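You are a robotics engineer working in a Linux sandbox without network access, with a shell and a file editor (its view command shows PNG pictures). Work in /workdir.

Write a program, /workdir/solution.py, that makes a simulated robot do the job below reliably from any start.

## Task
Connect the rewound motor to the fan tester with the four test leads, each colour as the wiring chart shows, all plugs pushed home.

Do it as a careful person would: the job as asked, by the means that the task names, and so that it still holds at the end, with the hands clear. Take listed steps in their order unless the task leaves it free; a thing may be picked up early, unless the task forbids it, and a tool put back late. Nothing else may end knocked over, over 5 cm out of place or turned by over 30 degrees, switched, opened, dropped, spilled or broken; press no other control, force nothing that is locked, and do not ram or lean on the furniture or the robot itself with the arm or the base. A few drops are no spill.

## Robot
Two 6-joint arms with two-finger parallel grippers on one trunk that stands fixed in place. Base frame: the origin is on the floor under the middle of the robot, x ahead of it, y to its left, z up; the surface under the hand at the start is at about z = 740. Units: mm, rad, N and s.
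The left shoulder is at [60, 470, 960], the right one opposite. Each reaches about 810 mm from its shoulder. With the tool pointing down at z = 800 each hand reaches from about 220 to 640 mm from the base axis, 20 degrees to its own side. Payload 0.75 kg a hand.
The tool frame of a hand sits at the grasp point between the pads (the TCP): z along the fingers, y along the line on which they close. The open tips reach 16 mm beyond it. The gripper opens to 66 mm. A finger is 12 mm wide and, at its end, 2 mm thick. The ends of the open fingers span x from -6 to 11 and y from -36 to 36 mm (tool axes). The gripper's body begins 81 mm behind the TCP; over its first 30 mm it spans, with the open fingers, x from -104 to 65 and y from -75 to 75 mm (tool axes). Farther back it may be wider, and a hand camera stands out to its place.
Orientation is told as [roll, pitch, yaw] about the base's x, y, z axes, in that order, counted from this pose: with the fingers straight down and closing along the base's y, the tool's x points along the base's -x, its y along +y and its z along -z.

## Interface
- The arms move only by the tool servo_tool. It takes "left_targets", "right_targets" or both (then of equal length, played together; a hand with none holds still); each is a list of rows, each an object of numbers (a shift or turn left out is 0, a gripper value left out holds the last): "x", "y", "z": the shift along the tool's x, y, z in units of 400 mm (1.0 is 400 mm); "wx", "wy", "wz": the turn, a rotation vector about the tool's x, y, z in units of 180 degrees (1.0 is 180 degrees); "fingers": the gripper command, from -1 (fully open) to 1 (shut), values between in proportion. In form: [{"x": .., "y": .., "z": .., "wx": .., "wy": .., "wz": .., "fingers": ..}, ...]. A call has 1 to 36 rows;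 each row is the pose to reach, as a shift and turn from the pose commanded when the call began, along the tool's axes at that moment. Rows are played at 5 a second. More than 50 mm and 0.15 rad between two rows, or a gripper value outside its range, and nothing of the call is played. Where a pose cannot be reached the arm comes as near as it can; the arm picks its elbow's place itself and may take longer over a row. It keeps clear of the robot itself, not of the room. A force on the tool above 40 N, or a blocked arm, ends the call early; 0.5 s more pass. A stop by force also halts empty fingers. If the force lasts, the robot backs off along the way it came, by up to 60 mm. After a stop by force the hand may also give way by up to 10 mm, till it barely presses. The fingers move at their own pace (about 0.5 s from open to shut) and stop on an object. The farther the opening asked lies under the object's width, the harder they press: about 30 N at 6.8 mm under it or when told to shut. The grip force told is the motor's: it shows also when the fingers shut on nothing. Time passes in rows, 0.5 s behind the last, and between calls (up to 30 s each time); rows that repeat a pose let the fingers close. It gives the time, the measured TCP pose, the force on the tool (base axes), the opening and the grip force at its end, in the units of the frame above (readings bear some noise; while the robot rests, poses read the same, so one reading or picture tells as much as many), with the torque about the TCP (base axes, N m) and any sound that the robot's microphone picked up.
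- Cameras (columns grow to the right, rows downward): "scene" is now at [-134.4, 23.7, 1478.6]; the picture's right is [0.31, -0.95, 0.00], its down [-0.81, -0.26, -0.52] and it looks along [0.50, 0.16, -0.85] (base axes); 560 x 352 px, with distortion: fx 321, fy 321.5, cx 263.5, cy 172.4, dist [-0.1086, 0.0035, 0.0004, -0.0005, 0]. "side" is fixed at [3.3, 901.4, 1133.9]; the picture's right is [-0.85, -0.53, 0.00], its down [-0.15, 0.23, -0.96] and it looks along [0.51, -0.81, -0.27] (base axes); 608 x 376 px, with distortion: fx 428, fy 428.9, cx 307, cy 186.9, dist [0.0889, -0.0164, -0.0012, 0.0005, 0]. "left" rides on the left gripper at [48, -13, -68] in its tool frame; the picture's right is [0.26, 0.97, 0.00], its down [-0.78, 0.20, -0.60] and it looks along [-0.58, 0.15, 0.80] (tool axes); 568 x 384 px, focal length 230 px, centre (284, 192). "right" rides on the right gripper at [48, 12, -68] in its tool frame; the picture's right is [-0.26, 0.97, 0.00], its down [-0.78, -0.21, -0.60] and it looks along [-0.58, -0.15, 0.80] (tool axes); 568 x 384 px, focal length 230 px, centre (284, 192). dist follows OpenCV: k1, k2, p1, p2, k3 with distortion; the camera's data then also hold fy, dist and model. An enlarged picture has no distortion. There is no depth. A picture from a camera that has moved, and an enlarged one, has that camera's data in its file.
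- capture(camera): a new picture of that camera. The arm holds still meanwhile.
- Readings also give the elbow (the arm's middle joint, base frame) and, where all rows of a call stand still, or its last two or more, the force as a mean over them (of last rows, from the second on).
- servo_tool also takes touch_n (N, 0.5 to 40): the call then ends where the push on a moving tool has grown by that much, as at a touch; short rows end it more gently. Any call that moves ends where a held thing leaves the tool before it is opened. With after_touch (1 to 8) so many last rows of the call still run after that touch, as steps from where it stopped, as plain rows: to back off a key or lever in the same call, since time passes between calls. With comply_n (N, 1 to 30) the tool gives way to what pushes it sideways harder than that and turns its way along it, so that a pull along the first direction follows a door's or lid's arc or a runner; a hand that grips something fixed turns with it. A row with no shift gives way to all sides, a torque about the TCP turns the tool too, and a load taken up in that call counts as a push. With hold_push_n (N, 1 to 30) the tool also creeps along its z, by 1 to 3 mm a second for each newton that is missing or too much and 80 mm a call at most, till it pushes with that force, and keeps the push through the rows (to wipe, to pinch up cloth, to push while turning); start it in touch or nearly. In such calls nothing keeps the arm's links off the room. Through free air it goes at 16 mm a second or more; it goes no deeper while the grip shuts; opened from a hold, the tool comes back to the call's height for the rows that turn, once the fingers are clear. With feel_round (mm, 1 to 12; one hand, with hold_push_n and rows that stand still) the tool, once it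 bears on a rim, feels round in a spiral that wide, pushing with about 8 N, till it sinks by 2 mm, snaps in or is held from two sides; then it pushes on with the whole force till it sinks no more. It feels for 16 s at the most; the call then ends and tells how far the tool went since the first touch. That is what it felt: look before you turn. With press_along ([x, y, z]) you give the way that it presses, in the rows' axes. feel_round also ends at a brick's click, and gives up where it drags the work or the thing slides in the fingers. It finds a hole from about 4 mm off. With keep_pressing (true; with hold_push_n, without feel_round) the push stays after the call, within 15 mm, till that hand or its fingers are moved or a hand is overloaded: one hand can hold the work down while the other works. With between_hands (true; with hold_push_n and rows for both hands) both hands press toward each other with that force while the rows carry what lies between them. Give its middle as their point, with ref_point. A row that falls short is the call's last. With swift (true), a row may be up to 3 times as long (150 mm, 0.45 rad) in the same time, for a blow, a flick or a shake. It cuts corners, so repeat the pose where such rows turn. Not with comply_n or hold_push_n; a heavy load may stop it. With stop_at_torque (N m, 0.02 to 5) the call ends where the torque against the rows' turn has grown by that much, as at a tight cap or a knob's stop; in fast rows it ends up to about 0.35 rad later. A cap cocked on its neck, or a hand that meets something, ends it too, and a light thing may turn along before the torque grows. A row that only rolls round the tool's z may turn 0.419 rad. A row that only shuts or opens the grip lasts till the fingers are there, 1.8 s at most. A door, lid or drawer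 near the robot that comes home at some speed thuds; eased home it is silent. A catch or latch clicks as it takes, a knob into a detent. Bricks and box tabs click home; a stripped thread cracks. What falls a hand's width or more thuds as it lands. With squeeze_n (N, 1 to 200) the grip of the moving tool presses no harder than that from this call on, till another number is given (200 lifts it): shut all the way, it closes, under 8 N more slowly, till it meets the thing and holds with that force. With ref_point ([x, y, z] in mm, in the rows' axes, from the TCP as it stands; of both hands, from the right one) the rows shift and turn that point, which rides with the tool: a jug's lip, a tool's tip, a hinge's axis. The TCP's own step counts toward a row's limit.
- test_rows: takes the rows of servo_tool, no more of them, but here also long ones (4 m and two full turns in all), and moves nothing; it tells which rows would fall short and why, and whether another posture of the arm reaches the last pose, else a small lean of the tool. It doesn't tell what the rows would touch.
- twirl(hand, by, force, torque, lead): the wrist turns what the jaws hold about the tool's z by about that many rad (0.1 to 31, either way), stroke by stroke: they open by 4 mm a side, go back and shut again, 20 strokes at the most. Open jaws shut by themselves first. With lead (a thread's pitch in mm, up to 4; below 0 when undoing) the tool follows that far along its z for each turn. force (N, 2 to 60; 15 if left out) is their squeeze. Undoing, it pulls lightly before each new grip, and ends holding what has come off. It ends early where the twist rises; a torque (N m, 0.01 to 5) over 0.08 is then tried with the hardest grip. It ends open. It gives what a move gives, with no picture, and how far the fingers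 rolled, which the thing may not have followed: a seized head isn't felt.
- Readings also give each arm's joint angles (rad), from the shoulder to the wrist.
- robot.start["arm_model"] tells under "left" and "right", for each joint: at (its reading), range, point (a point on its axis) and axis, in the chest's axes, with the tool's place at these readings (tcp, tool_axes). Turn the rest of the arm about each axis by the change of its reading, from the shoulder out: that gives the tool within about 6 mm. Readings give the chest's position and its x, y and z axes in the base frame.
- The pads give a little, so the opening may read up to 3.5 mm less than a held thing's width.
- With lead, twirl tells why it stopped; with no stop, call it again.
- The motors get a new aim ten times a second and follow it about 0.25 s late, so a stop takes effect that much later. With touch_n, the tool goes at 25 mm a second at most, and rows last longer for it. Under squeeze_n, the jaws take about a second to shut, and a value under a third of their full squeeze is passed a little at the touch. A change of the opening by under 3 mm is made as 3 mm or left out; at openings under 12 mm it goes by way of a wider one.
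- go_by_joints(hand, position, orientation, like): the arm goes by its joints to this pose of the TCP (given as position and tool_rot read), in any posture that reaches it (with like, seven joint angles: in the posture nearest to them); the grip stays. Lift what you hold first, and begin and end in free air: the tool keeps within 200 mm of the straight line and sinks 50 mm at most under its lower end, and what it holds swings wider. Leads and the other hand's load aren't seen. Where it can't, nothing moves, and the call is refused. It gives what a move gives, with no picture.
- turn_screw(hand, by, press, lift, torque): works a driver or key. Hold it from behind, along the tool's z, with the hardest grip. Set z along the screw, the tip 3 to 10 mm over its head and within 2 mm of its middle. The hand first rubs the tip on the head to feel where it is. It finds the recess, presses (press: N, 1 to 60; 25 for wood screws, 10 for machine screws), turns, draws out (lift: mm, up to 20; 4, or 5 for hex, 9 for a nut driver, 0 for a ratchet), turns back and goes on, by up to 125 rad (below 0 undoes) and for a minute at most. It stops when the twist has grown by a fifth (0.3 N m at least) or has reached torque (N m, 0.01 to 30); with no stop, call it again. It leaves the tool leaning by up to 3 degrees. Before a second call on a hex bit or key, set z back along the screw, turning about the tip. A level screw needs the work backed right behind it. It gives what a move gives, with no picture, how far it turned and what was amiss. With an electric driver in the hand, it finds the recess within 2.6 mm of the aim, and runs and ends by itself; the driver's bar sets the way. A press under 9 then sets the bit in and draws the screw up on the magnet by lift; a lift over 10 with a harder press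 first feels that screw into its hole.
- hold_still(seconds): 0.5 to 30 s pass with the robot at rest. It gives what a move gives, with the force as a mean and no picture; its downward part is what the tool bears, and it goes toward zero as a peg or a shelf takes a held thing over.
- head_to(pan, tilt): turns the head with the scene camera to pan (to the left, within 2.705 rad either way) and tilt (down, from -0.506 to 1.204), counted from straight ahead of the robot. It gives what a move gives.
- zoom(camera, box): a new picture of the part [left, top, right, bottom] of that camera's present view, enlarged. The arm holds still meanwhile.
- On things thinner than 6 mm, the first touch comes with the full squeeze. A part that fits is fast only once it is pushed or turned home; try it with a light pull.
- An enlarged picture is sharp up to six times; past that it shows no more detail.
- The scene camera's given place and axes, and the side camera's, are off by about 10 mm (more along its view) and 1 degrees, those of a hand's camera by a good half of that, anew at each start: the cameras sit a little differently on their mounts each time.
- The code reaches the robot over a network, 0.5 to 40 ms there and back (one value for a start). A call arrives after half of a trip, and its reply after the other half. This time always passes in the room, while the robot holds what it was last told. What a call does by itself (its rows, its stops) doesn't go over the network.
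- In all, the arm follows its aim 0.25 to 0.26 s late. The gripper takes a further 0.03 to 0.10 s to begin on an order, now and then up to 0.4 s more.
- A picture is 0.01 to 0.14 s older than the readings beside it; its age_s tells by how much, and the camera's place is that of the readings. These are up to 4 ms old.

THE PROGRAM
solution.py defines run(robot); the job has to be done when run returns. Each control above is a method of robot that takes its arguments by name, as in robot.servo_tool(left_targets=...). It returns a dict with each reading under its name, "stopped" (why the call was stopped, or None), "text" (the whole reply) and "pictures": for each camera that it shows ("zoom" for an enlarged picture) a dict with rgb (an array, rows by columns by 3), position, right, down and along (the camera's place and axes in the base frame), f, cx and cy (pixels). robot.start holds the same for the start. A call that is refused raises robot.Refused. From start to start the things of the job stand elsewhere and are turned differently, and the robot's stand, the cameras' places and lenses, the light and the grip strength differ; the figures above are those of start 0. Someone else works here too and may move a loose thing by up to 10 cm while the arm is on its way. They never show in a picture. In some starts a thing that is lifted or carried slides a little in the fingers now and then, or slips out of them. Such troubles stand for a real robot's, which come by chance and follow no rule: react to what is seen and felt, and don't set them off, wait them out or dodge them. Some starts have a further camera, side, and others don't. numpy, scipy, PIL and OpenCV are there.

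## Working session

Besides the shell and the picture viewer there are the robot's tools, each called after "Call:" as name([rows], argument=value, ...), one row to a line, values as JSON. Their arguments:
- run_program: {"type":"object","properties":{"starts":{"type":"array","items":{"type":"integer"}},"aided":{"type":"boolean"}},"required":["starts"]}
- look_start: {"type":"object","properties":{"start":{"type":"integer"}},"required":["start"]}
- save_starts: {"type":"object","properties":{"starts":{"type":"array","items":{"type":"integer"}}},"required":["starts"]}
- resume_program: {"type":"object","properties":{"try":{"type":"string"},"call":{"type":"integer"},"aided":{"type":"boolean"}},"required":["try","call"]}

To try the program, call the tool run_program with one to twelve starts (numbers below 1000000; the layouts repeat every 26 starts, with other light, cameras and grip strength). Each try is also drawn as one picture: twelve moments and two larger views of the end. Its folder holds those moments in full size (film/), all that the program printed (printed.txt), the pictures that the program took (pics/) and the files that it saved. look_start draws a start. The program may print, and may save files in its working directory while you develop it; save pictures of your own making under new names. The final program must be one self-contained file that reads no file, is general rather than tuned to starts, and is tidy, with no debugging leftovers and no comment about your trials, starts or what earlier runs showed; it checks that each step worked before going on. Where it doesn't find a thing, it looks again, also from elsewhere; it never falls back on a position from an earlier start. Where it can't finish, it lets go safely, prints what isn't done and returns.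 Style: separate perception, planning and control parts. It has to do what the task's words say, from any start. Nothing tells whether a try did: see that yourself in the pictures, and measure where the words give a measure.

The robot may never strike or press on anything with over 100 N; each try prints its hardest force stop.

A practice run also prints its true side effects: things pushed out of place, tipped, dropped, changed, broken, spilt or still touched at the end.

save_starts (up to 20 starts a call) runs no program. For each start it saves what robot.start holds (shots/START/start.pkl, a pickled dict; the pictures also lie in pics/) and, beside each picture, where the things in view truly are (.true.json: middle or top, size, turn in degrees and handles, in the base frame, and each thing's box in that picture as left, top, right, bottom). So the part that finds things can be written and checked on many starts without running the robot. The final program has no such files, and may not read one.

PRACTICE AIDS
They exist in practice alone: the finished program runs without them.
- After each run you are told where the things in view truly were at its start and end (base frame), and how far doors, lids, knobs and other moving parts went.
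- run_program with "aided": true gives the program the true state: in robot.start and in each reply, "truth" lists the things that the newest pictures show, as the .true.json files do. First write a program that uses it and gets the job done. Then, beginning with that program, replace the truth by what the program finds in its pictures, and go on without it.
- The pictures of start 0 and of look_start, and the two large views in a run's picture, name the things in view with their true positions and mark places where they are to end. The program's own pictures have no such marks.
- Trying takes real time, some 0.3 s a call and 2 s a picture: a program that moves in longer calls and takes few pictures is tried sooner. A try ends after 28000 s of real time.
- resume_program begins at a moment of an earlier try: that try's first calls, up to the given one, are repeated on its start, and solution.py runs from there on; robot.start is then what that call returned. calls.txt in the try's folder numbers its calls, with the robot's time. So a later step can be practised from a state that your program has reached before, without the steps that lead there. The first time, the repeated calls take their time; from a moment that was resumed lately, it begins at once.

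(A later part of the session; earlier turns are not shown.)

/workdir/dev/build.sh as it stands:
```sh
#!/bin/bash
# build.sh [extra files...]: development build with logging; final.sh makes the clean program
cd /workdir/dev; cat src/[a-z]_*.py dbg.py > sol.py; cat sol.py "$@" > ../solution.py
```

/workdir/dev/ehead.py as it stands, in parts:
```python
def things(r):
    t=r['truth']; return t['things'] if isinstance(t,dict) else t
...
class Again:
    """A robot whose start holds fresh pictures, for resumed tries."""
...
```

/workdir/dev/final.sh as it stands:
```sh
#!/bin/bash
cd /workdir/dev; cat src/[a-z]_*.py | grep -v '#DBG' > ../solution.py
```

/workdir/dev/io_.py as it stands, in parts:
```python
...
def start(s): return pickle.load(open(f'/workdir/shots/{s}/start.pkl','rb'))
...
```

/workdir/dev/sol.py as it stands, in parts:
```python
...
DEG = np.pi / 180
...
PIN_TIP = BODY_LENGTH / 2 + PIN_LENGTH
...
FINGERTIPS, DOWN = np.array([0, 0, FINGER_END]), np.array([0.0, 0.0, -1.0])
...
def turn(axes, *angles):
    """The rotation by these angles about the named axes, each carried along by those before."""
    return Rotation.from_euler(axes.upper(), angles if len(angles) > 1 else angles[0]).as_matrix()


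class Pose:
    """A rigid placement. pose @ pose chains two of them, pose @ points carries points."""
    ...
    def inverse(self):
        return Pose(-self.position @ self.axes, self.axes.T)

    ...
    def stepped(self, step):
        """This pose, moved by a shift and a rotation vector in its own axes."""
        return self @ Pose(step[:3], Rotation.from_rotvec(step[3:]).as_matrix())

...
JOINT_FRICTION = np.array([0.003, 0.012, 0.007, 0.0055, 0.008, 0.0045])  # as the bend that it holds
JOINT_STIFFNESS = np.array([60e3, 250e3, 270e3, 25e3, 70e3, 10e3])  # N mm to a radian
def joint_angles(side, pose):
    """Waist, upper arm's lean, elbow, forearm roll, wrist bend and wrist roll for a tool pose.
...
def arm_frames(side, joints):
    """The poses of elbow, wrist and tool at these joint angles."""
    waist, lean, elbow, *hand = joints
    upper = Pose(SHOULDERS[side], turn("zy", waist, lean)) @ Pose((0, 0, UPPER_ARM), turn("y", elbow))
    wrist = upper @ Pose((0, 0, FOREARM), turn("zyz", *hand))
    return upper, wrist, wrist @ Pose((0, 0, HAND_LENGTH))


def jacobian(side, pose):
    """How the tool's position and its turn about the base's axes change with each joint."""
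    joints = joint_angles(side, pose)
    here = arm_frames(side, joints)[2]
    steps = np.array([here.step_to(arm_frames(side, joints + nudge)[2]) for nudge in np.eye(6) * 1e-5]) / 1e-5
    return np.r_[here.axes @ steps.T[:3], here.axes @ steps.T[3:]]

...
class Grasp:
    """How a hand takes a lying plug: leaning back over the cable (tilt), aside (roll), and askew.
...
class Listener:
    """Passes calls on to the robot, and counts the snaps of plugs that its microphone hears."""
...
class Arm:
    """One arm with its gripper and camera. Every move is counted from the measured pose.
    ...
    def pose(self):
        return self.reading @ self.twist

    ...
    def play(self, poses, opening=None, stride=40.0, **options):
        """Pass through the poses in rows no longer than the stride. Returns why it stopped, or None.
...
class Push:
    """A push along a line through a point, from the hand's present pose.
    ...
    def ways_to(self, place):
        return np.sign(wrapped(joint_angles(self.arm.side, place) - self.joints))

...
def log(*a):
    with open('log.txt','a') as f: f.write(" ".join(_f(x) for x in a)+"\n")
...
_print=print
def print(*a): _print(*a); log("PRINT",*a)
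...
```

View /workdir/dev/v/a.png

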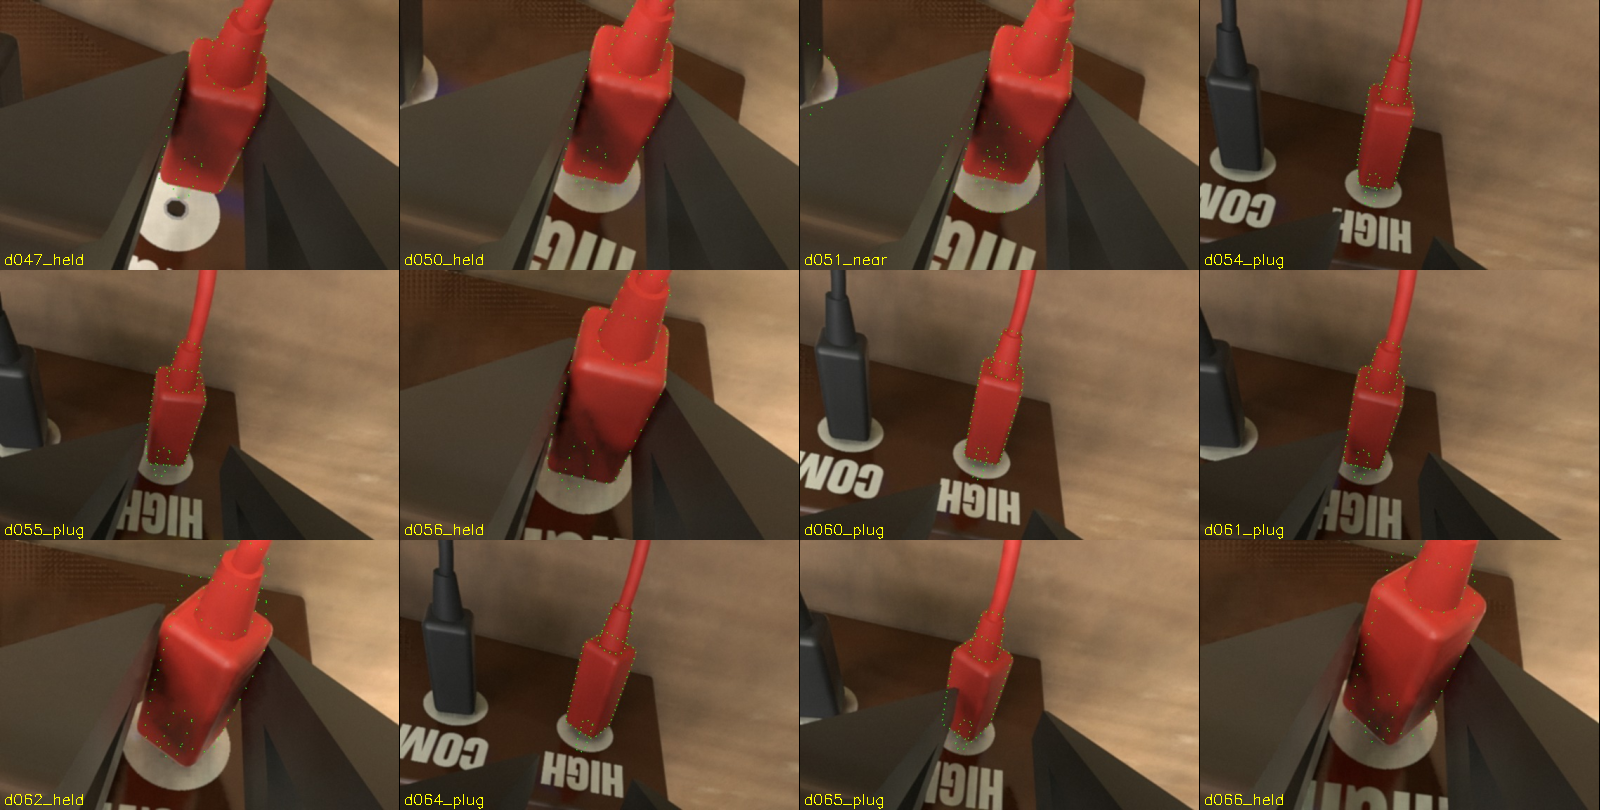

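```bash
cd /workdir/dev; cat > t28.py <<'E'
import sys,re,glob,numpy as np
np.set_printoptions(precision=1,suppress=True,linewidth=200)
for d in sorted(sum((glob.glob(f'/workdir/runs/{a}*') for a in sys.argv[1:]),[]),key=lambda d:(d.split('_start')[0],int(d.split('start')[-1]))):
    print('==',d.split('/')[-1]); P=[]; tw=None
    for l in open(d+'/log.txt'):
        n=[float(x) for x in re.findall(r'-?\d+\.?\d*',l)]
        if l.startswith('twist'): tw=np.array(n[3:6])
        if l.startswith('  press'): P.append(n[1:7])
        if l.startswith('PUSH'):
            P=np.array(P); w=l.split()
            if len(P)>2:
                s=np.mean([(P[k]-(P[k-1]+P[k+1])/2)*(-1)**k for k in range(1,len(P)-1)],0)
                print(f'  {w[1][:1]}{w[2]} {w[3][0]} snap{w[5]} n{len(P):2d} swing',s[:3],'F',s[3:],'mean',P.mean(0)[1:],'tw',tw)
            P=[]
E
python3 t28.py 050 048_start1[3-6]
```

```text
== 048_start13
  m2 l snap1 n 3 swing [3.3 1.8 3. ] F [ 20.  -14.4  -2.9] mean [ 1.6  1.5 -4.1 -0.2 -0.2] tw [-2.5  0.  -1.8]
  t0 r snap1 n 8 swing [ 2.8 -1.6  1.6] F [ -7.  -18.9   0.7] mean [-0.5  0.8 -8.9 -3.3  1.6] tw [0.2 2.7 2.4]
  t3 r snap1 n10 swing [ 4.  -1.   2.7] F [ -5.5 -11.    1.2] mean [-0.1  1.1 -9.3 -1.9  1.5] tw [0.2 2.4 2.7]
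  m1 l snap1 n 3 swing [4.6 3.1 2.8] F [ 24.  -12.7  -6. ] mean [ 2.9 -0.2 -4.1  0.5 -0.3] tw [-1.9  0.8 -1.6]
  t2 r snap1 n 6 swing [ 3.2 -1.4  2.8] F [ -4.8 -12.2  -0.8] mean [-0.2  1.  -9.  -3.4  1.7] tw [0.3 2.8 2.6]
  t1 r snap1 n 4 swing [ 3.4 -2.   3.3] F [ -8.2 -17.9   2.5] mean [-0.4  1.2 -6.  -1.7  0.3] tw [1.  2.4 2.7]
  m3 l snap1 n 3 swing [3.8 1.9 3.2] F [ 22.7 -19.6  -1. ] mean [ 1.5 -0.3 -5.   0.7  0.3] tw [-2.8  0.3 -1.8]
== 048_start14
  m2 l snap1 n 7 swing [ 0.  -0.5 -2. ] F [ 14.6 -12.2  -5.4] mean [ -0.6   0.  -10.3   2.4   2. ] tw [ 0.5 -0.6 -1.5]
  m0 l snap1 n 5 swing [-0.1 -0.3 -2.3] F [ 16.6  -8.5 -10.5] mean [-0.4  0.2 -5.4 -0.5 -1.6] tw [ 0.6 -0.3 -1.5]
  t3 r snap1 n 6 swing [ 3.2 -0.4  5.9] F [ -8.5 -10.   -0.8] mean [-0.1  0.3 -7.1 -1.  -0.8] tw [-1.9  3.3  2.6]
  m1 l snap1 n 3 swing [ 1.  -0.4 -2.6] F [ 21.4 -12.6 -12.5] mean [-0.4  0.7 -1.7 -1.5 -2. ] tw [ 0.4 -0.5 -1.6]
  t0 l snap1 n 3 swing [ 0.7  0.  -1.9] F [ 13.9 -22.8  -7.2] mean [-0.4  0.4 -4.1 -0.9 -1.5] tw [ 0.8  0.1 -1.3]
  t1 r snap1 n 4 swing [ 3.9 -2.3  6. ] F [-11.1 -14.3   2.8] mean [-0.4  0.5 -7.2 -2.3  1. ] tw [-0.5  3.6  2.7]
  m3 l snap1 n 5 swing [ 0.8  0.4 -1.6] F [ 16.3 -15.7  -6.6] mean [-0.   1.  -6.6  0.4 -0.4] tw [ 0.5  0.3 -1.1]
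  t2 r snap1 n 4 swing [ 3.4 -1.6  5.8] F [ -9.5 -13.2   1.2] mean [-0.5  0.6 -8.4 -2.2  0.5] tw [0.6 3.8 1.4]
== 048_start15
  t3 r snap1 n 3 swing [-2.   0.8 -4.4] F [ -9.1 -13.1  -0.2] mean [-0.2 -0.5 -7.1 -4.   0.6] tw [ 2.1 -0.7 -4.9]
  t0 l snap1 n 9 swing [-4.6 -2.9 -7.2] F [  9.2 -16.   -2.2] mean [  0.1  -0.  -10.7   3.    1. ] tw [-0.1  3.  -5.6]
  m2 l snap1 n 3 swing [-2.5  0.2 -5.5] F [ 6.6 -9.  -3.9] mean [-0.3  0.8 -5.4  0.   0.8] tw [-0.4  2.8 -5.3]
  t1 l snap0 n10 swing [-6.2 -4.6 -8.3] F [  4.1 -14.5  -2.5] mean [ -0.1  -0.  -11.2   4.    1.3] tw [-2.   2.2 -5.6]
  t1 l snap1 n 5 swing [-5.6 -4.  -7.3] F [  2.  -13.4   2.2] mean [ 0.9  1.6 -6.5  0.5 -6. ] tw [-2.   2.2 -5.6]
  m0 l snap1 n 3 swing [-3.7  2.  -6. ] F [ 8.8 -6.1 -3.7] mean [ 0.4 -0.3 -5.8 -0.1  0.8] tw [ 1.6  2.5 -5.6]
  m3 l snap1 n11 swing [-4.2 -0.9 -6.2] F [ 5.9 -8.9  0.5] mean [  0.6  -0.5 -11.8   3.    2.1] tw [ 0.7  3.3 -5. ]
  t2 r snap1 n10 swing [-1.2  1.2 -4.3] F [ -9.7 -16.6  -1.6] mean [-0.7  0.4 -9.3 -3.4 -0.2] tw [ 2.1 -1.4 -5.3]
  m1 l snap1 n 3 swing [-2.8  0.8 -6.1] F [ 7.7 -6.7 -3.9] mean [ 0.4 -0.3 -4.8 -0.3  0.1] tw [ 1.3  3.2 -5.3]
== 048_start16
  m2 l snap1 n 5 swing [-0.7 -0.  -2.5] F [12.9 -9.8 -5.2] mean [ 0.1  0.4 -6.8  0.5  1.3] tw [ 0.1  0.6 -1.4]
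  t0 l snap1 n 7 swing [-0.6 -0.6 -2.3] F [ 17.3 -16.7  -4.7] mean [ 0.   0.9 -7.1  0.6 -0.5] tw [ 0.3  0.9 -1.3]
  t3 r snap1 n10 swing [-2.8  2.6 -7. ] F [ -9.6 -13.8  -2.4] mean [ -0.5  -0.2 -10.8  -3.6   1.4] tw [ 2.6 -2.6 -3. ]
  m0 l snap1 n 3 swing [ 0.7  0.5 -2.8] F [13.5 -7.1 -6.2] mean [-0.1  0.1 -3.9 -0.4 -0.1] tw [ 0.3  0.7 -1.4]
  m1 l snap1 n 4 swing [-0.1  0.3 -2.2] F [15.2 -9.2 -6.7] mean [-0.1  0.9 -6.8  0.7  0.6] tw [ 0.2  0.6 -1.4]
  t1 r snap1 n 6 swing [-2.6  4.4 -4.3] F [-10.5 -16.6   1.4] mean [-0.2 -0.2 -6.6 -2.4 -0.7] tw [ 2.5 -1.9 -3.4]
  m3 l snap1 n 5 swing [-0.4  0.1 -2.2] F [ 14.4 -12.4  -4.2] mean [-0.   0.3 -6.8  1.4  1.2] tw [-0.2  0.6 -1.5]
  t2 r snap1 n 4 swing [-5.1  4.1 -7. ] F [-15.5 -20.7   1.2] mean [-0.8 -0.  -4.   0.  -3. ] tw [ 2.9 -1.5 -3.7]
== 050_start1
  m2 l snap1 n 5 swing [ 3.3 -0.2  0.2] F [ 17.8 -20.1  -7.8] mean [-0.   0.5 -6.1  1.3 -1.1] tw [ 0.3 -1.8  2.1]
  t1 r snap1 n10 swing [-4.4  2.1 -5.4] F [-16.7 -23.    1.6] mean [ -0.6  -0.2 -10.9  -5.1   1.2] tw [ 2.5 -2.6 -0.4]
  m0 l snap1 n 3 swing [3.7 0.5 0.8] F [ 17.4 -18.4  -7.3] mean [ 0.5  0.4 -3.1 -1.3 -3.4] tw [ 0.1 -1.8  1.5]
  t3 r snap1 n 4 swing [-6.4  2.2 -6.2] F [-19.7 -19.    5.9] mean [-0.4  0.5 -4.6 -0.4 -2. ] tw [ 2.3 -2.3 -1.1]
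  t0 l snap1 n 5 swing [2.7 0.7 0.8] F [ 21.4 -23.5  -8.4] mean [-0.4  0.4 -6.9  1.6  0.5] tw [ 0.1 -1.3  2. ]
  m3 l snap1 n 3 swing [ 2.5 -0.5 -0.1] F [ 14.4 -17.9  -6.8] mean [-1.  -0.2 -3.4 -0.5 -1.5] tw [ 0.4 -1.1  2.1]
  t2 r snap1 n 8 swing [-5.3  2.  -6. ] F [-18.8 -20.9   2.8] mean [-0.4  0.2 -8.8 -2.6 -0.3] tw [ 2.8 -3.  -0.7]
  m1 l snap1 n 9 swing [2.9 0.1 0.9] F [ 15.7 -17.   -6.3] mean [ 0.7 -0.1 -8.3  1.5 -0.5] tw [ 0.2 -2.2  1.5]
== 050_start2
  m2 l snap1 n 7 swing [2.4 0.6 2. ] F [ 17.8 -11.2  -5.3] mean [ 0.7  0.6 -8.6  1.8  1.2] tw [-0.4 -0.3  3. ]
  t1 r snap1 n11 swing [0.2 1.1 0. ] F [-12.7 -17.2   1.2] mean [  0.3   2.  -10.5  -3.3   0.5] tw [ 2.9  0.3 -1.7]
  t0 l snap1 n 3 swing [1.7 1.2 1.8] F [ 16.  -17.6  -3.2] mean [ 0.7  0.2 -6.4  1.7  0.5] tw [-0.4 -0.2  3.1]
  m1 l snap1 n 3 swing [3.5 1.  1.9] F [19.2 -9.9 -7. ] mean [ 1.6  0.8 -4.9  0.8 -0.4] tw [-0.4 -0.   3. ]
  t3 r snap1 n 4 swing [-2.1  1.5 -2.8] F [-13.2 -13.5   1.7] mean [-0.2  1.3 -6.2 -1.4 -0.3] tw [ 2.7  0.4 -1.8]
  m0 l snap1 n 3 swing [3.2 2.8 1.6] F [19.2 -7.1 -9.2] mean [ 1.8  1.  -2.5  0.7 -2.4] tw [-0.4  0.6  3.2]
  m3 l snap1 n 3 swing [3.9 1.2 2.2] F [ 19.1 -14.9  -7.9] mean [ 1.   0.5 -4.1  0.  -0.7] tw [-0.6  0.1  3.1]
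  t2 r snap1 n 8 swing [-2.   2.  -2.9] F [-17.8 -18.1   0.4] mean [-0.7  0.6 -9.2 -2.8  0.6] tw [ 4.9  0.2 -2.8]
== 050_start3
  m2 l snap1 n 3 swing [6.7 3.1 8.3] F [ 18.9 -16.8   0.2] mean [ 1.5  1.  -6.   1.   0.6] tw [-2.8 -3.   4.9]
  t1 r snap1 n 4 swing [ 2.  -2.7  3.4] F [-15.  -26.4   6.2] mean [-0.1  0.2 -7.9 -3.4  0.9] tw [-0.5  2.1  3.8]
  t0 l snap1 n 5 swing [5.6 6.6 7.4] F [ 25.5 -20.4  -2.1] mean [ 0.9  1.9 -7.8  2.   0.9] tw [-3.4 -0.7  5.2]
  t3 r snap1 n 4 swing [ 3.8 -2.6  6.5] F [-10.7 -18.1   4.2] mean [ 0.4  0.4 -7.6 -2.2 -0.3] tw [-0.8  1.8  4.2]
  m0 l snap1 n 5 swing [7.8 1.9 8.8] F [ 21.5 -15.4  -3.9] mean [ 1.4  0.3 -6.3  1.4 -0.1] tw [-2.6 -2.4  5.2]
  m3 l snap1 n 3 swing [7.4 4.1 8.3] F [ 20.  -20.7  -0.4] mean [ 1.2  1.5 -5.3  1.2 -0.1] tw [-2.7 -3.   5. ]
  t2 r snap1 n 6 swing [ 3.8 -3.3  6.5] F [-12.2 -21.4   4.8] mean [-0.1 -0.2 -9.7 -4.6  1. ] tw [-0.6  2.1  4.1]
  m1 l snap1 n 5 swing [7.9 3.5 9. ] F [ 22.3 -16.1  -3. ] mean [ 1.4  1.3 -5.2  0.7 -1.2] tw [-2.6 -3.   5.2]
== 050_start4
  m2 l snap1 n 3 swing [-6.5 -0.1 -6.2] F [ 1.3 -6.2 -0.2] mean [ 0.2 -0.6 -5.   0.2 -0.5] tw [-0.9  2.9 -9. ]
  m1 l snap1 n 3 swing [-4.8  1.7 -7.3] F [ 3.9 -7.   0.1] mean [-0.5 -0.1 -5.  -0.6 -0.9] tw [-1.1  3.6 -9.4]
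  m0 l snap0 n 3 swing [-2.8 11.1 -8.6] F [-1.7  1.  -5.3] mean [ 4.1 -0.4 -1.3 -0.1 -6.1] tw [ -0.8   0.9 -10. ]
  m0 l snap0 n 6 swing [-4.6  4.6 -7.5] F [ 0.3 -2.5 -2.1] mean [ 0.4  1.8 -4.   0.8 -2.5] tw [  0.3   3.4 -10.1]
  t3 r snap1 n 3 swing [-4.5  3.8 -4.1] F [-18.4 -21.6   2.9] mean [  0.5  -0.3 -10.1  -6.9  -0.2] tw [ 1.2 -0.7 -5.9]
  t0 l snap0 n 6 swing [-6.  -1.4 -7.1] F [-1.6 -8.  -0.3] mean [ 1.   1.1 -8.2  1.1  1.4] tw [ 1.4  4.7 -8.3]
  t0 l snap1 n 5 swing [-5.6 -1.  -7. ] F [-3.7 -6.8  3.7] mean [-1.1  0.9 -4.1 -0.3 -5.4] tw [ 1.4  4.7 -8.3]
  m3 l snap1 n 3 swing [-4.4  1.3 -8.1] F [ 1.8 -6.6  1.2] mean [ 0.1 -0.1 -5.   0.2 -0.1] tw [-1.3  3.9 -8.8]
  t1 l snap0 n 6 swing [-6.7 -3.2 -7.7] F [-1.8 -8.2  0.3] mean [ 1.4  1.2 -9.2  2.5  1.6] tw [ 1.3  4.8 -7.7]
  t1 l snap1 n 6 swing [-6.3 -2.3 -7.8] F [-7.  -7.7  6.2] mean [-0.6  1.7 -7.7  2.5 -4.8] tw [ 1.3  4.8 -7.7]
  t2 l snap1 n 3 swing [-6. -4. -8.] F [  7.6 -13.2   0.6] mean [ -0.   -0.3 -10.1   3.3   2.6] tw [ 0.8  3.6 -8. ]
== 050_start5
  t1 r snap1 n 4 swing [-2.4  0.8 -1.4] F [-17.9 -18.4   5.2] mean [ 0.3  0.3 -6.4 -2.5 -0. ] tw [-0.1 -1.  -1.4]
  m2 l snap1 n 5 swing [-3.3 -3.  -6.5] F [ 13.1 -12.3  -3.1] mean [-1.9  1.  -6.2  0.1  0.6] tw [2.3 0.4 1. ]
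  t3 r snap1 n 8 swing [-3.1  0.2 -1.3] F [-21.  -16.    7.8] mean [ 0.   0.4 -8.2 -1.5 -0.5] tw [-0.2 -0.7 -1.7]
  m0 l snap1 n 7 swing [-3.7 -2.6 -6.4] F [ 9.9 -8.4 -4.4] mean [-1.9  0.9 -8.   0.9  1.4] tw [2.4 0.3 1. ]
  t0 r snap1 n 4 swing [-2.9  0.9 -2. ] F [-22.6 -26.2   3.7] mean [ 0.3  0.  -9.2 -4.2  0.2] tw [ 0.  -1.1 -1. ]
  m3 l snap1 n 7 swing [-3.2 -2.6 -6.2] F [ 17.  -16.3  -2.7] mean [-1.5  0.6 -7.6  1.1  0.6] tw [2.2 0.6 1.1]
  m1 l snap1 n 5 swing [-3.2 -2.3 -5.9] F [ 13.3 -12.6  -4.8] mean [-1.6  0.6 -4.6 -0.7 -0.9] tw [2.4 0.2 1. ]
  t2 r snap1 n 4 swing [-3.5  0.8 -1.4] F [-20.9 -17.4   7.7] mean [-0.2 -0.1 -6.5 -1.4 -0.8] tw [ 2.1 -0.6 -2.6]
== 050_start7
  m2 l snap1 n 7 swing [ 1.3  0.4 -0.1] F [ 13.1 -16.4  -5.1] mean [-0.1  0.9 -7.9  1.7  0.3] tw [ 0.1 -1.   1.9]
  t0 r snap1 n 8 swing [-2.5  1.1  1.4] F [-10.2 -23.1   4.4] mean [-0.2  0.4 -7.  -0.8 -2.3] tw [-0.7 -0.7 -3.1]
  t1 r snap1 n10 swing [-1.9  1.4  1.1] F [ -9.9 -20.1   4.4] mean [ 0.9  1.  -9.1 -3.2  0.4] tw [-0.5 -0.8 -2.6]
  m0 l snap1 n 7 swing [1.5 0.2 0.1] F [ 14.4 -11.6  -5.5] mean [ 0.3  0.1 -7.5  1.2 -0.1] tw [ 0.3 -0.6  1.9]
  t3 r snap0 n 8 swing [-1.4  0.2  1.8] F [-10.7 -16.6   8. ] mean [-2.2  0.3 -6.  -0.5 -2.1] tw [-0.5 -0.8 -2.5]
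  m3 l snap1 n 5 swing [ 1.7 -0.1 -0.3] F [ 14.9 -18.1  -4. ] mean [ 0.1 -0.5 -7.5  1.3 -0.5] tw [-0.3 -0.9  1.7]
  m1 l snap1 n 5 swing [ 2.1 -1.   0.2] F [ 17.6 -16.4  -5.1] mean [ 0.5 -1.  -5.7 -0.7 -1.3] tw [ 0.3 -1.2  1.9]
  t2 r snap1 n 5 swing [-2.   0.2  1.3] F [-15.2 -19.2  10.1] mean [ 0.   0.4 -6.  -1.9 -1.2] tw [ 1.1 -0.5 -4.7]
== 050_start15
  t1 r snap1 n 9 swing [ 1.4  2.3 -0.6] F [-0.2 -8.9 -3.7] mean [-0.2  0.6 -7.  -0.5 -1.7] tw [ 2.  -0.7 -5.1]
  t3 r snap1 n 4 swing [-1.6  0.9 -4.1] F [ -9.2 -13.    0.6] mean [-0.3  0.2 -6.1 -1.8  0.2] tw [ 2.  -0.9 -5. ]
  t0 l snap0 n 8 swing [-5.2 -3.  -6.5] F [  6.3 -12.9  -1.8] mean [  0.6   0.9 -11.5   4.    2.4] tw [ 0.2  3.  -5.6]
  m2 l snap1 n 4 swing [-4.1 -0.  -7.6] F [ 8.1 -8.2 -2.6] mean [ 0.7 -0.6 -7.5  2.4  0.8] tw [ 0.   2.  -5.7]
  m0 l snap1 n 3 swing [-3.   1.8 -6.2] F [ 9.6 -7.3 -3.3] mean [ 0.6 -1.  -3.4 -0.6 -2.2] tw [ 0.6  2.4 -6. ]
  m3 l snap1 n 9 swing [-4.3 -0.7 -7. ] F [ 7.3 -9.6 -1.1] mean [ 0.2 -0.6 -9.7  1.8  1. ] tw [-0.1  2.4 -5.3]
  t2 r snap1 n 9 swing [-2.3  1.  -4.9] F [-13.  -19.5  -1. ] mean [ -0.8  -1.1 -10.4  -5.1  -0.7] tw [ 2.  -1.1 -5. ]
  m1 l snap1 n 3 swing [-2.9  0.8 -6.9] F [10.3 -7.7 -3.8] mean [ 0.7 -0.9 -3.2 -0.1 -1.5] tw [ 1.2  2.3 -5.5]
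== 050_start18
  m2 l snap1 n 3 swing [1.1 0.6 0.1] F [ 11.9 -15.4  -2.2] mean [ 0.1  1.5 -5.5  0.6  0.2] tw [-0.9 -0.4  2.1]
  t1 r snap1 n12 swing [ 1.6 -0.7  4.3] F [-16.7 -20.5   4.3] mean [  0.1   1.  -10.1  -2.    0.4] tw [-0.   1.6  3.4]
  m1 l snap1 n 9 swing [ 0.6 -0.2 -0.1] F [ 12.6 -12.7  -2.8] mean [ 0.5 -0.4 -9.7  2.5  0.8] tw [-0.7 -0.1  2.1]
  m0 l snap1 n 7 swing [0.4 0.1 0.3] F [ 13.5 -12.3  -5. ] mean [ 0.4 -0.1 -8.   0.9  0.8] tw [-1.   0.2  2. ]
  t3 r snap1 n12 swing [ 2.5 -1.   5.5] F [-11.2 -12.    4.9] mean [  0.6  -0.  -10.2  -1.4   0.8] tw [0.  1.3 4.2]
  t0 r snap1 n 6 swing [ 1.6 -1.9  4.7] F [-18.7 -23.9   6.3] mean [ 0.7  0.4 -9.9 -3.8  1.2] tw [0.2 1.5 4. ]
  m3 l snap1 n10 swing [ 1.9  1.6 -1. ] F [ 15.9 -15.5  -5.7] mean [-0.2 -1.2 -9.1  2.9 -0.3] tw [-1.  -0.3  2.3]
  t2 r snap1 n 8 swing [ 2.1 -1.4  5.3] F [-12.  -14.1   3.4] mean [ 0.5  0.3 -9.2 -2.4  0.3] tw [2.2 1.9 3.1]
```

```bash
cd /workdir/dev; cat ehead.py; echo ------; cat e14.py; echo -----; cat e13.py; sed -n '190,236p' ../runs/050_start4/calls.txt | cut -c1-150
```

```text
def things(r):
    t=r['truth']; return t['things'] if isinstance(t,dict) else t
class Bare(Arm):
    def __init__(s,robot,side):
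        s.robot,s.side,s.twist=Listener(robot),side,Pose(); s.read(robot.start)
    def read(s,r): Arm.read(s,r); s.reply=r
class Exp:
    def __init__(s,robot,side,col,head,inst,depth):
        s.robot,s.col,s.inst=robot,col,inst; s.a=a=Bare(robot,side); s.A=turn('z',head*DEG); s.n=s.A[:,0]; s.p0=a.pose; s.d0=depth
        s.pt=a.pose.inverse@(a.pose@(0,0,13)+29*s.n)
    def off(s): return (s.a.pose@s.pt-s.p0@s.pt)@s.A+(s.d0,0,0)
    def show(s,tag):
        a=s.a; _print(tag,s.off(),Rotation.from_matrix(a.pose.axes@s.p0.axes.T).as_rotvec()@s.A/DEG,'F',np.round(a.force@s.A),a.robot.snaps,(a.reply['stopped'] or '')[30:60])
    def tr(s):
        T=things(s.robot.capture(camera='scene'))+things(s.robot.capture(camera=s.a.side))
        _print({(*t['centre'],t['yaw'] if t['name']==s.inst else t['tilt']) for t in T if t['name']==s.inst or t['name']==s.col+' test plug' and t['centre'][2]>770})
def thrust(push,steps,**opt):
    arm=push.arm; pivot=Pose(push.start@push.point); poses=[]; here=joint_angles(arm.side,arm.reading); rows=[]
    for force,travel in steps:
        place=push.start.shifted(travel*push.direction)
        wrench=force*np.r_[push.direction,np.cross(arm.reading.axes@push.point,push.direction)]
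        aim=joint_angles(arm.side,place)+jacobian(arm.side,arm.reading).T@wrench/JOINT_STIFFNESS
        st=arm.reading.step_to(arm_frames(arm.side,here+wrapped(aim-push.aim))[2]); _print('   row',st[:3],st[3:]/DEG)
        rows.append(dict(zip(("x","y","z","wx","wy","wz"),(st/np.repeat((400,np.pi),3)).tolist())))
    push.aim=aim; r=arm.robot.servo_tool(**{arm.side+'_targets':rows},**opt); arm.read(r); return r['stopped']
class Again:
    """A robot whose start holds fresh pictures, for resumed tries."""
    def __init__(s,robot):
        s.robot=robot; r=dict(robot.hold_still(seconds=0.5)); r['pictures']={c:robot.capture(camera=c)['pictures'][c] for c in ('left','right')}; s.start=r
    def __getattr__(s,n): return getattr(s.robot,n)
def apply2(push,force,travel,swing=(0,0,0),hold=1):
    """force: vector in base axes"""
    arm,pivot=push.arm,Pose(push.start@push.point)
    place=(pivot.stepped(np.r_[travel*push.direction,swing])@pivot.inverse)@push.start
    wrench=np.r_[force,np.cross(arm.reading.axes@push.point,force)]
    aim=joint_angles(arm.side,place)+jacobian(arm.side,arm.reading).T@wrench/JOINT_STIFFNESS
    turns,push.aim=wrapped(aim-push.aim),aim
    return arm.play([arm_frames(arm.side,joint_angles(arm.side,arm.reading)+turns)[2]@arm.twist]*hold)
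class Push2(Push):
    FR=np.zeros(6)
    def __init__(s,arm,direction,point):
        Push.__init__(s,arm,direction,point); s.aim=arm.reading; s.joints=joint_angles(arm.side,arm.reading)
        s.lead=s.ways=np.sign(joint_angles(arm.side,arm.reading.shifted(4*direction))-s.joints); s.twist=0
    def apply(s,force,travel,twist=0):
        arm,pivot=s.arm,Pose(s.start@s.point)
        place=(pivot.stepped(np.r_[travel*s.direction,twist*s.direction])@pivot.inverse)@s.start
        wrench=force*np.r_[s.direction,np.cross(place.axes@s.point,s.direction)]
        joints=joint_angles(arm.side,place)
        if twist!=s.twist: s.ways=np.sign(wrapped(joints-s.joints))
        s.joints,s.twist=joints,twist
        aim=arm_frames(arm.side,joints+jacobian(arm.side,place).T@wrench/JOINT_STIFFNESS+s.FR*(s.ways-s.lead))[2]
        step,s.aim=s.aim.inverse@aim,aim
        return arm.play([arm.reading@step@arm.twist])
------
def run(robot):
    r=Again(robot); a=Arm(Listener(r),'left'); h=Head(a.robot); h.aim(0.5,0.7)
    _print(a.pose.position,Rotation.from_matrix(a.pose.axes@TOOL_DOWN).as_euler('xyz')/DEG,a.force,a.opening)
    dbg(h.look(np.r_[cube(a.pose@(0,0,-40),90),cube(np.array((400,200,800)),100)]),'h',[])
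    dbg(h.look(cube(a.pose@(0,0,-40),70)),'h',[])
    dbg(View(robot.capture(camera='left')['pictures']['left']),'l',[])
    s=View(robot.capture(camera='side')['pictures']['side']); dbg(View(zoom_on(robot,'side',s,cube(a.pose@(0,0,-40),100))),'c',[])
-----
def run(robot):
    r=Again(robot); a=Arm(Listener(r),'left'); h=Head(a.robot); h.present=View(robot.capture(camera='scene')['pictures']['scene'])
    _print(a.pose.position,Rotation.from_matrix(a.pose.axes@TOOL_DOWN).as_euler('xyz')/DEG,a.force,joint_angles('left',a.pose))
    v=h.look(cube(a.pose@(0,0,-80),120)); dbg(v,'a',[a.pose@p for p in HAND_POINTS['left']]); dbg(v,'b',[])
    try:
        s=View(robot.capture(camera='side')['pictures']['side']); v=View(zoom_on(robot,'side',s,cube(a.pose@(0,0,-80),120))); dbg(v,'c',[])
    except Exception as e: _print(e)
    v=View(robot.capture(camera='left')['pictures']['left']); dbg(v,'d',[])
    b=Arm(Listener(r),'right'); b.go(*joint_path('right',[b.pose,Pose((470,-330,900),turn('zy',80*DEG,-70*DEG)@TOOL_DOWN)]))
    v=b.look(); dbg(v,'e',[])
    v=b.look(cube(a.pose@(0,0,-80),110)); dbg(v,'f',[])
190 303.9 s servo_tool
191 305.3 s servo_tool
192 306.2 s servo_tool
193 307.0 s servo_tool
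194 307.7 s servo_tool
195 308.5 s servo_tool
196 308.5 s zoom
197 312.0 s servo_tool
198 313.3 s servo_tool
199 315.9 s servo_tool
200 315.9 s zoom
201 316.0 s zoom
202 322.3 s servo_tool
203 322.3 s zoom
204 325.2 s servo_tool
205 325.9 s servo_tool
206 326.0 s zoom
207 326.0 s zoom
208 327.8 s servo_tool
209 329.4 s servo_tool
210 329.4 s zoom
211 329.4 s zoom
212 330.3 s servo_tool
213 331.0 s servo_tool
214 331.8 s servo_tool
215 332.5 s servo_tool
216 333.5 s servo_tool
217 334.4 s servo_tool
218 335.8 s servo_tool
219 337.4 s servo_tool
220 338.4 s servo_tool
221 339.2 s servo_tool
222 339.2 s zoom
223 339.3 s zoom
224 341.2 s servo_tool
225 342.5 s servo_tool
226 343.5 s servo_tool
227 344.2 s servo_tool
228 345.8 s servo_tool
229 347.5 s servo_tool
230 354.5 s servo_tool
231 354.6 s zoom
232 355.4 s zoom
233 355.4 s zoom
234 356.3 s zoom
235 365.3 s servo_tool
236 366.0 s servo_tool
```

```bash
cd /workdir/dev; head -30 ../runs/050_start4/log.txt | cut -c1-200; grep -n "track motor" ../runs/050_start4/log.txt | head -12; ls ../runs/050_start4 | grep -v "^d[0-9]"; cat ../runs/050_start4/printed.txt | tail -40 | cut -c1-400
```

```text
calibrate left 0.94
calibrate right 0.94
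panel tester 0.99 [542.8  41.1 788.5] -6.98
panel motor 0.97 [511.1 257.8 788.5] 6.84
track motor 0 0.98 [-0.  0.  0.][ 0.  0. -0.]
      d001_high
lookout 0.73 [ 23.8 -25.7  18.2][ 3.8 -2.5 -7.7] 0.97 264
words 0.98 0.85 0.00
      d002_high
lookout 0.96 [ 0.1 -0.1 -0.2][-0.1 -0.6 -0.1] 1.00 272
words 0.99 0.84 0.00
track motor 0 0.98 [-0.  0.  0.][0. 0. 0.]
GAP left [ 26.7 -11.1  14.1] [537.8 246.7 802.6] [0. 0. 0.][-1.5  3.1 -8.5]
track tester 0 0.99 [-0.  0.  0.][0. 0. 0.]
      d003_high
lookout 0.92 [ 9.2 -1.6 -6.2][ 3.1  2.6 -2.4] 0.96 260
words 0.99 0.71 0.00
      d004_high
lookout 0.96 [ 0. -0.  0.][0.  0.3 0. ] 0.90 245
words 1.00 0.71 0.00
track tester 0 0.99 [ 0. -0.  0.][0. 0. 0.]
GAP right [15.1 -6.7 -1.6] [557.9  34.4 786.9] [0. 0. 0.][ 1.2 -2.9 -3.7]
chart {'motor': {'black': 1, 'blue': 2, 'yellow': 3, 'red': 0}, 'tester': {'black': 0, 'blue': 1, 'yellow': 2, 'red': 3}}
track tester 0 0.99 [0. 0. 0.][0. 0. 0.]
track motor 0 0.98 [ 0. -0.  0.][ 0.  0. -0.]
lying black ((1.26 [396. 345.] 89.00) (1.24 [ 409.5 -162. ] -86.50) (0.97 [252.  630.5] 29.00) (0.97 [ 606.5 -427. ] -125.00) (0.92 [ 555.5 -426.5] 175.00) (0.91 [ 560.  -382.5] 62.00) (0.80 [ 570. -3
lying blue ((1.21 [ 568.5 -170. ] -77.00) (1.21 [461.5 326. ] 98.50))
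lying yellow ((1.30 [378. 462.] 79.00) (1.30 [320.  -62.5] -93.50))
lying red ((1.28 [412.5 417.5] 86.00) (1.27 [ 440.  -110.5] -86.50))
CHOICE blue motor 0.00 (left 20.00 -15.00 -15.00 0.00 False) call 35
5:track motor 0 0.98 [-0.  0.  0.][ 0.  0. -0.]
12:track motor 0 0.98 [-0.  0.  0.][0. 0. 0.]
25:track motor 0 0.98 [ 0. -0.  0.][ 0.  0. -0.]
55:track motor 0 0.71 [0. 0. 0.][0. 0. 0.]
91:track motor 0 0.96 [-0.9 -0.2  0. ][0. 0. 0.]
122:track motor 0 0.96 [-0.9 -0.2  0. ][0. 0. 0.]
150:track motor 0 0.82 [-0.9 -0.2  0. ][ 0.  0. -0.]
179:track motor 0 0.95 [-0.9  0.8  0. ][0. 0. 0.]
220:track motor 0 0.95 [-0.9 -0.2  0. ][ 0.  0. -0.]
255:track motor 0 0.88 [ 8.2 10.5  0. ][ 0.   0.  -3.7]
259:track motor 0 0.93 [ 0. -2.  0.][0. 0. 0.]
282:track motor 0 0.92 [3.9 0.5 0. ][ 0.   0.  -2.3]
calls.txt
film
film.png
log.txt
pics
printed.txt
solution.py
Setback: the red plug still stands proud of the motor.
Setback: the red plug does not sit well in the fingers.
Setback: the red plug does not sit well in the fingers.
Setback: the fingers did not get astride the blue plug.
Setback: the blue plug's pin did not find its hole.
Setback: the blue plug is not where it was seen.
Setback: the yellow plug is not where it was seen.
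Setback: the red plug does not sit well in the fingers.
Setback: the red plug does not sit well in the fingers.
Not done: the red lead is not plugged into the motor.
```

```bash
cd /workdir/dev; cat > e17.py <<'E'
def apply3(push,force,shift,roll,down=0.0):
    arm,pivot=push.arm,Pose(push.start@push.point)
    place=pivot.stepped(np.r_[shift,roll*push.direction])@pivot.inverse@push.start
    if roll!=push.roll: push.ways=push.ways_to(place)
    push.joints,push.roll=joint_angles(arm.side,place),roll
    F=force*push.direction+down*DOWN
    wrench=np.r_[F,np.cross(place.axes@push.point,F)]
    ahead=jacobian(arm.side,place).T@wrench/JOINT_STIFFNESS+JOINT_FRICTION*(push.ways-push.lead)
    aim=arm_frames(arm.side,push.joints+ahead)[2]
    step,push.aim=push.aim.inverse@aim,aim
    return arm.play([arm.reading@step@arm.twist])
def tr(robot,side,inst,col):
    T=things(robot.capture(camera=side))+things(robot.capture(camera='scene'))
    _print('     ',sorted({(t['name'][:6],*t['centre'],t['yaw'],t.get('tilt')) for t in T if inst in t['name'] or t['name'].endswith('test plug') and t['centre'][2]>770 and t['centre'][1]>230}))
def run(robot):
    r=Listener(Again(robot)); a=Arm(r,'left'); a.twist=Pose().stepped(np.r_[0,0,0,np.array((-0.8,0.9,-10))*DEG])
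    held=Grasp('left',20*DEG).held.stepped(np.array((6.1,0.1,-0.3,0,0,0))); A=turn('z',6.8*DEG); n=A[:,0]
    push=Push(a,n,a.pose@held@(PIN_TIP-7,0,0)); tr(robot,'left','motor','red')
    # the pin already bears with about 4 N
    push.aim=arm_frames('left',push.joints+jacobian('left',a.reading).T@(4*np.r_[n,np.cross(a.reading.axes@push.point,n)])/JOINT_STIFFNESS)[2]
    d=lambda:a.reading@push.point-push.start@push.point
    hist=[(0.0,np.zeros(3))]; drift=np.zeros(3); centre=0.0
    plan=[(1,3),(1,-6),(2,9),(3,-12)]+[(f,s*12) for f in (3,3,4,4,5,5,6,6,7,7,8,8,9,10) for s in (1,-1)]
    for k,(f,roll) in enumerate(plan):
        roll*=DEG
        apply3(push,f,centre*n+drift*roll,roll); hist.append((roll,d()))
        if k>=1:
            (r0,d0),(r1,d1),(r2,d2)=hist[-3:]
            drift=(d0-2*d1+d2)/(r0-2*r1+r2)
        centre=(d()-drift*roll)@n
        _print(f,round(roll/DEG),d()@A,'F',a.force@A,'drift',drift@A*24*DEG,'c %.1f'%centre,r.snaps)
        if k%4==3: tr(robot,'left','motor','red')
        if r.snaps or centre>14: break
    tr(robot,'left','motor','red')
E
./build.sh ehead.py e17.py
```

```text
(no output)
```

Call:
resume_program(try="050_start4", call=216, aided=true)

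```text
start 4: the program ran to its end; ended at 371 s after 45 calls; force stops 0; side effects: tl red lead a is still touched; picture: runs/051_start4/film.png
truly, at the start (base frame, mm): yellow test lead middle [338.0, 212.0, 743.0]; yellow test plug middle [373.0, 481.0, 746.0], turned -33.0 degrees; yellow test plug middle [304.0, -58.0, 746.0], turned -40.0 degrees; black test lead middle [390.0, 100.0, 743.0]; black test plug middle [389.0, 360.0, 746.0], turned -96.0 degrees; black test plug middle [393.0, -160.0, 746.0], turned -27.0 degrees; red test lead middle [416.0, 162.0, 743.0]; red test plug middle [408.0, 435.0, 746.0], turned -119.0 degrees; red test plug middle [426.0, -109.0, 746.0], turned -22.0 degrees; blue test lead middle [504.0, 85.0, 743.0]; blue test plug middle [455.0, 341.0, 746.0], turned -140.0 degrees; blue test plug middle [555.0, -169.0, 746.0], turned -7.0 degrees; cabin fan rotor middle [387.0, -324.0, 754.0], turned -50.0 degrees; fan tester middle [621.0, 28.0, 815.0], turned -98.0 degrees
truly, at the end (base frame, mm): yellow test lead middle [338.0, 212.0, 743.0]; yellow test plug middle [373.0, 481.0, 746.0], turned -33.0 degrees; yellow test plug middle [304.0, -58.0, 746.0], turned -35.0 degrees; black test lead middle [394.0, 112.0, 751.0]; black test plug middle [513.0, 282.0, 788.0], turned -82.0 degrees; black test plug middle [394.0, -138.0, 746.0], turned -153.0 degrees; red test lead middle [408.0, 151.0, 749.0]; red test plug middle [508.0, 327.0, 787.0], turned -79.0 degrees; red test plug middle [426.0, -109.0, 746.0], turned -156.0 degrees; blue test lead middle [389.0, 84.0, 754.0]; blue test plug middle [517.0, 236.0, 788.0], turned -84.0 degrees; blue test plug middle [344.0, 59.0, 746.0],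 turned 138.0 degrees; rewound motor middle [600.0, 267.0, 805.0], turned -84.0 degrees; knurled thumb screw middle [342.0, -472.0, 757.0], turned -90.0 degrees; knurled thumb screw middle [388.0, -472.0, 757.0], turned -90.0 degrees; fan tester middle [621.0, 28.0, 815.0], turned -98.0 degrees
 -12 [-2.7  3.7 -6.4] F [ 3.  -3.4 -7.6] drift [10.7 -5.3 10.3] c 2.7 0
      [('black ', 513.0, 282.0, 788.0, -81.0, 90), ('blue t', 517.0, 236.0, 788.0, -84.0, 90), ('red te', 503.0, 326.0, 787.0, -77.0, 93), ('rewoun', 600.0, 267.0, 805.0, -84.0, 0)]
4 12 [ 8.2 -1.8  4. ] F [-12.5   4.8   1.2] drift [10.6 -5.3 10.5] c 2.9 0
4 -12 [-2.   3.4 -6.3] F [-0.7 -1.6 -5.7] drift [10.6 -5.3 10.3] c 3.3 0
4 12 [ 9.1 -1.6  4.1] F [-12.    5.2   1.5] drift [10.7 -5.1 10.3] c 3.8 0
4 -12 [-1.2  3.5 -6.5] F [ 0.5 -2.2 -5.4] drift [10.8 -5.  10.5] c 4.1 0
      [('black ', 513.0, 282.0, 788.0, -81.0, 90), ('blue t', 517.0, 236.0, 788.0, -84.0, 90), ('red te', 504.0, 327.0, 787.0, -78.0, 92), ('rewoun', 600.0, 267.0, 805.0, -84.0, 0)]
5 12 [ 9.9 -1.6  4. ] F [-13.6   5.1  -0.2] drift [10.7 -5.1 10.5] c 4.5 0
5 -12 [-0.2  3.3 -6.3] F [-2.  -3.1 -6. ] drift [10.6 -5.  10.4] c 5.1 0
5 12 [10.8 -1.7  3.6] F [-12.5   4.8  -0.5] drift [10.5 -4.9 10.1] c 5.5 0
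5 -12 [ 0.5  3.4 -6.2] F [-2.1 -3.2 -5.4] drift [10.6 -5.   9.9] c 5.8 0
      [('black ', 513.0, 282.0, 788.0, -82.0, 90), ('blue t', 517.0, 236.0, 788.0, -84.0, 90), ('red te', 504.0, 327.0, 787.0, -78.0, 92), ('rewoun', 600.0, 267.0, 805.0, -84.0, 0)]
6 12 [11.5 -1.7  3.6] F [-14.4   4.7   0.4] drift [10.6 -5.1  9.8] c 6.2 0
6 -12 [ 1.5  3.3 -6.4] F [-1.2 -3.3 -7.1] drift [10.5 -5.   9.9] c 6.7 0
6 12 [12.4 -1.4  3.4] F [-14.6   4.9  -0.3] drift [10.4 -4.9  9.9] c 7.2 0
6 -12 [ 2.5  3.4 -6.3] F [-1.  -1.8 -6.9] drift [10.4 -4.7  9.8] c 7.7 0
      [('black ', 513.0, 282.0, 788.0, -82.0, 90), ('blue t', 517.0, 236.0, 788.0, -84.0, 90), ('red te', 505.0, 327.0, 787.0, -79.0, 92), ('rewoun', 600.0, 267.0, 805.0, -84.0, 0)]
7 12 [13.5 -1.8  3.5] F [-16.    4.5   0.4] drift [10.4 -5.   9.8] c 8.3 0
7 -12 [ 3.9  3.3 -6.3] F [-2.7 -2.9 -6.2] drift [10.3 -5.1  9.8] c 9.1 0
7 12 [15.2 -1.6  3. ] F [-16.2   4.6   0.4] drift [10.4 -5.   9.5] c 10.0 0
7 -12 [ 5.3  3.3 -6.1] F [-2.1 -4.7 -8. ] drift [10.5 -5.   9.2] c 10.6 0
      [('black ', 513.0, 282.0, 788.0, -82.0, 90), ('blue t', 517.0, 236.0, 788.0, -84.0, 90), ('red te', 507.0, 327.0, 787.0, -79.0, 92), ('rewoun', 600.0, 267.0, 805.0, -84.0, 0)]
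8 12 [16.2 -1.5  3. ] F [-16.7   3.8  -0.7] drift [10.4 -4.9  9.1] c 11.0 0
8 -12 [ 6.9  3.2 -6.2] F [-3.2 -2.4 -7.9] drift [10.1 -4.7  9.1] c 11.9 1
      [('black ', 513.0, 282.0, 788.0, -82.0, 90), ('blue t', 517.0, 236.0, 788.0, -84.0, 90), ('red te', 508.0, 327.0, 787.0, -79.0, 92), ('rewoun', 600.0, 267.0, 805.0, -84.0, 0)]
```

```bash
cd /workdir/runs/051_start4; head -14 printed.txt | cut -c1-220
```

```text
      [('black ', 513.0, 282.0, 788.0, -81.0, 90), ('blue t', 517.0, 236.0, 788.0, -84.0, 90), ('red te', 501.0, 327.0, 789.0, -91.0, 89), ('rewoun', 600.0, 267.0, 805.0, -84.0, 0)]
1 3 [ 1.5 -0.7  1.2] F [-4.3  3.7  1.4] drift [0. 0. 0.] c 1.5 0
1 -6 [-0.3  1.7 -3.3] F [ 1.4 -0.5 -2.4] drift [ 6.7 -6.5 11.5] c 1.3 0
2 9 [ 5.  -1.7  3.6] F [-7.2  2.9 -1.4] drift [ 7.2 -6.  11.4] c 2.3 0
3 -12 [-4.2  3.5 -6.9] F [-3.4 -1.7 -4.7] drift [ 9.6 -5.8 11.6] c 0.6 0
      [('black ', 513.0, 282.0, 788.0, -81.0, 90), ('blue t', 517.0, 236.0, 788.0, -84.0, 90), ('red te', 503.0, 326.0, 787.0, -77.0, 93), ('rewoun', 600.0, 267.0, 805.0, -84.0, 0)]
3 12 [ 7.1 -1.8  3.9] F [-8.   4.2 -1.9] drift [10.9 -5.6 11.3] c 1.6 0
3 -12 [-3.4  3.8 -5.6] F [-1.6 -2.  -6.3] drift [10.9 -5.4 10.1] c 2.1 0
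3 12 [ 7.7 -1.5  4.3] F [-11.7   5.9   3.8] drift [10.8 -5.5  9.7] c 2.3 0
3 -12 [-2.7  3.7 -6.4] F [ 3.  -3.4 -7.6] drift [10.7 -5.3 10.3] c 2.7 0
      [('black ', 513.0, 282.0, 788.0, -81.0, 90), ('blue t', 517.0, 236.0, 788.0, -84.0, 90), ('red te', 503.0, 326.0, 787.0, -77.0, 93), ('rewoun', 600.0, 267.0, 805.0, -84.0, 0)]
4 12 [ 8.2 -1.8  4. ] F [-12.5   4.8   1.2] drift [10.6 -5.3 10.5] c 2.9 0
4 -12 [-2.   3.4 -6.3] F [-0.7 -1.6 -5.7] drift [10.6 -5.3 10.3] c 3.3 0
4 12 [ 9.1 -1.6  4.1] F [-12.    5.2   1.5] drift [10.7 -5.1 10.3] c 3.8 0
```

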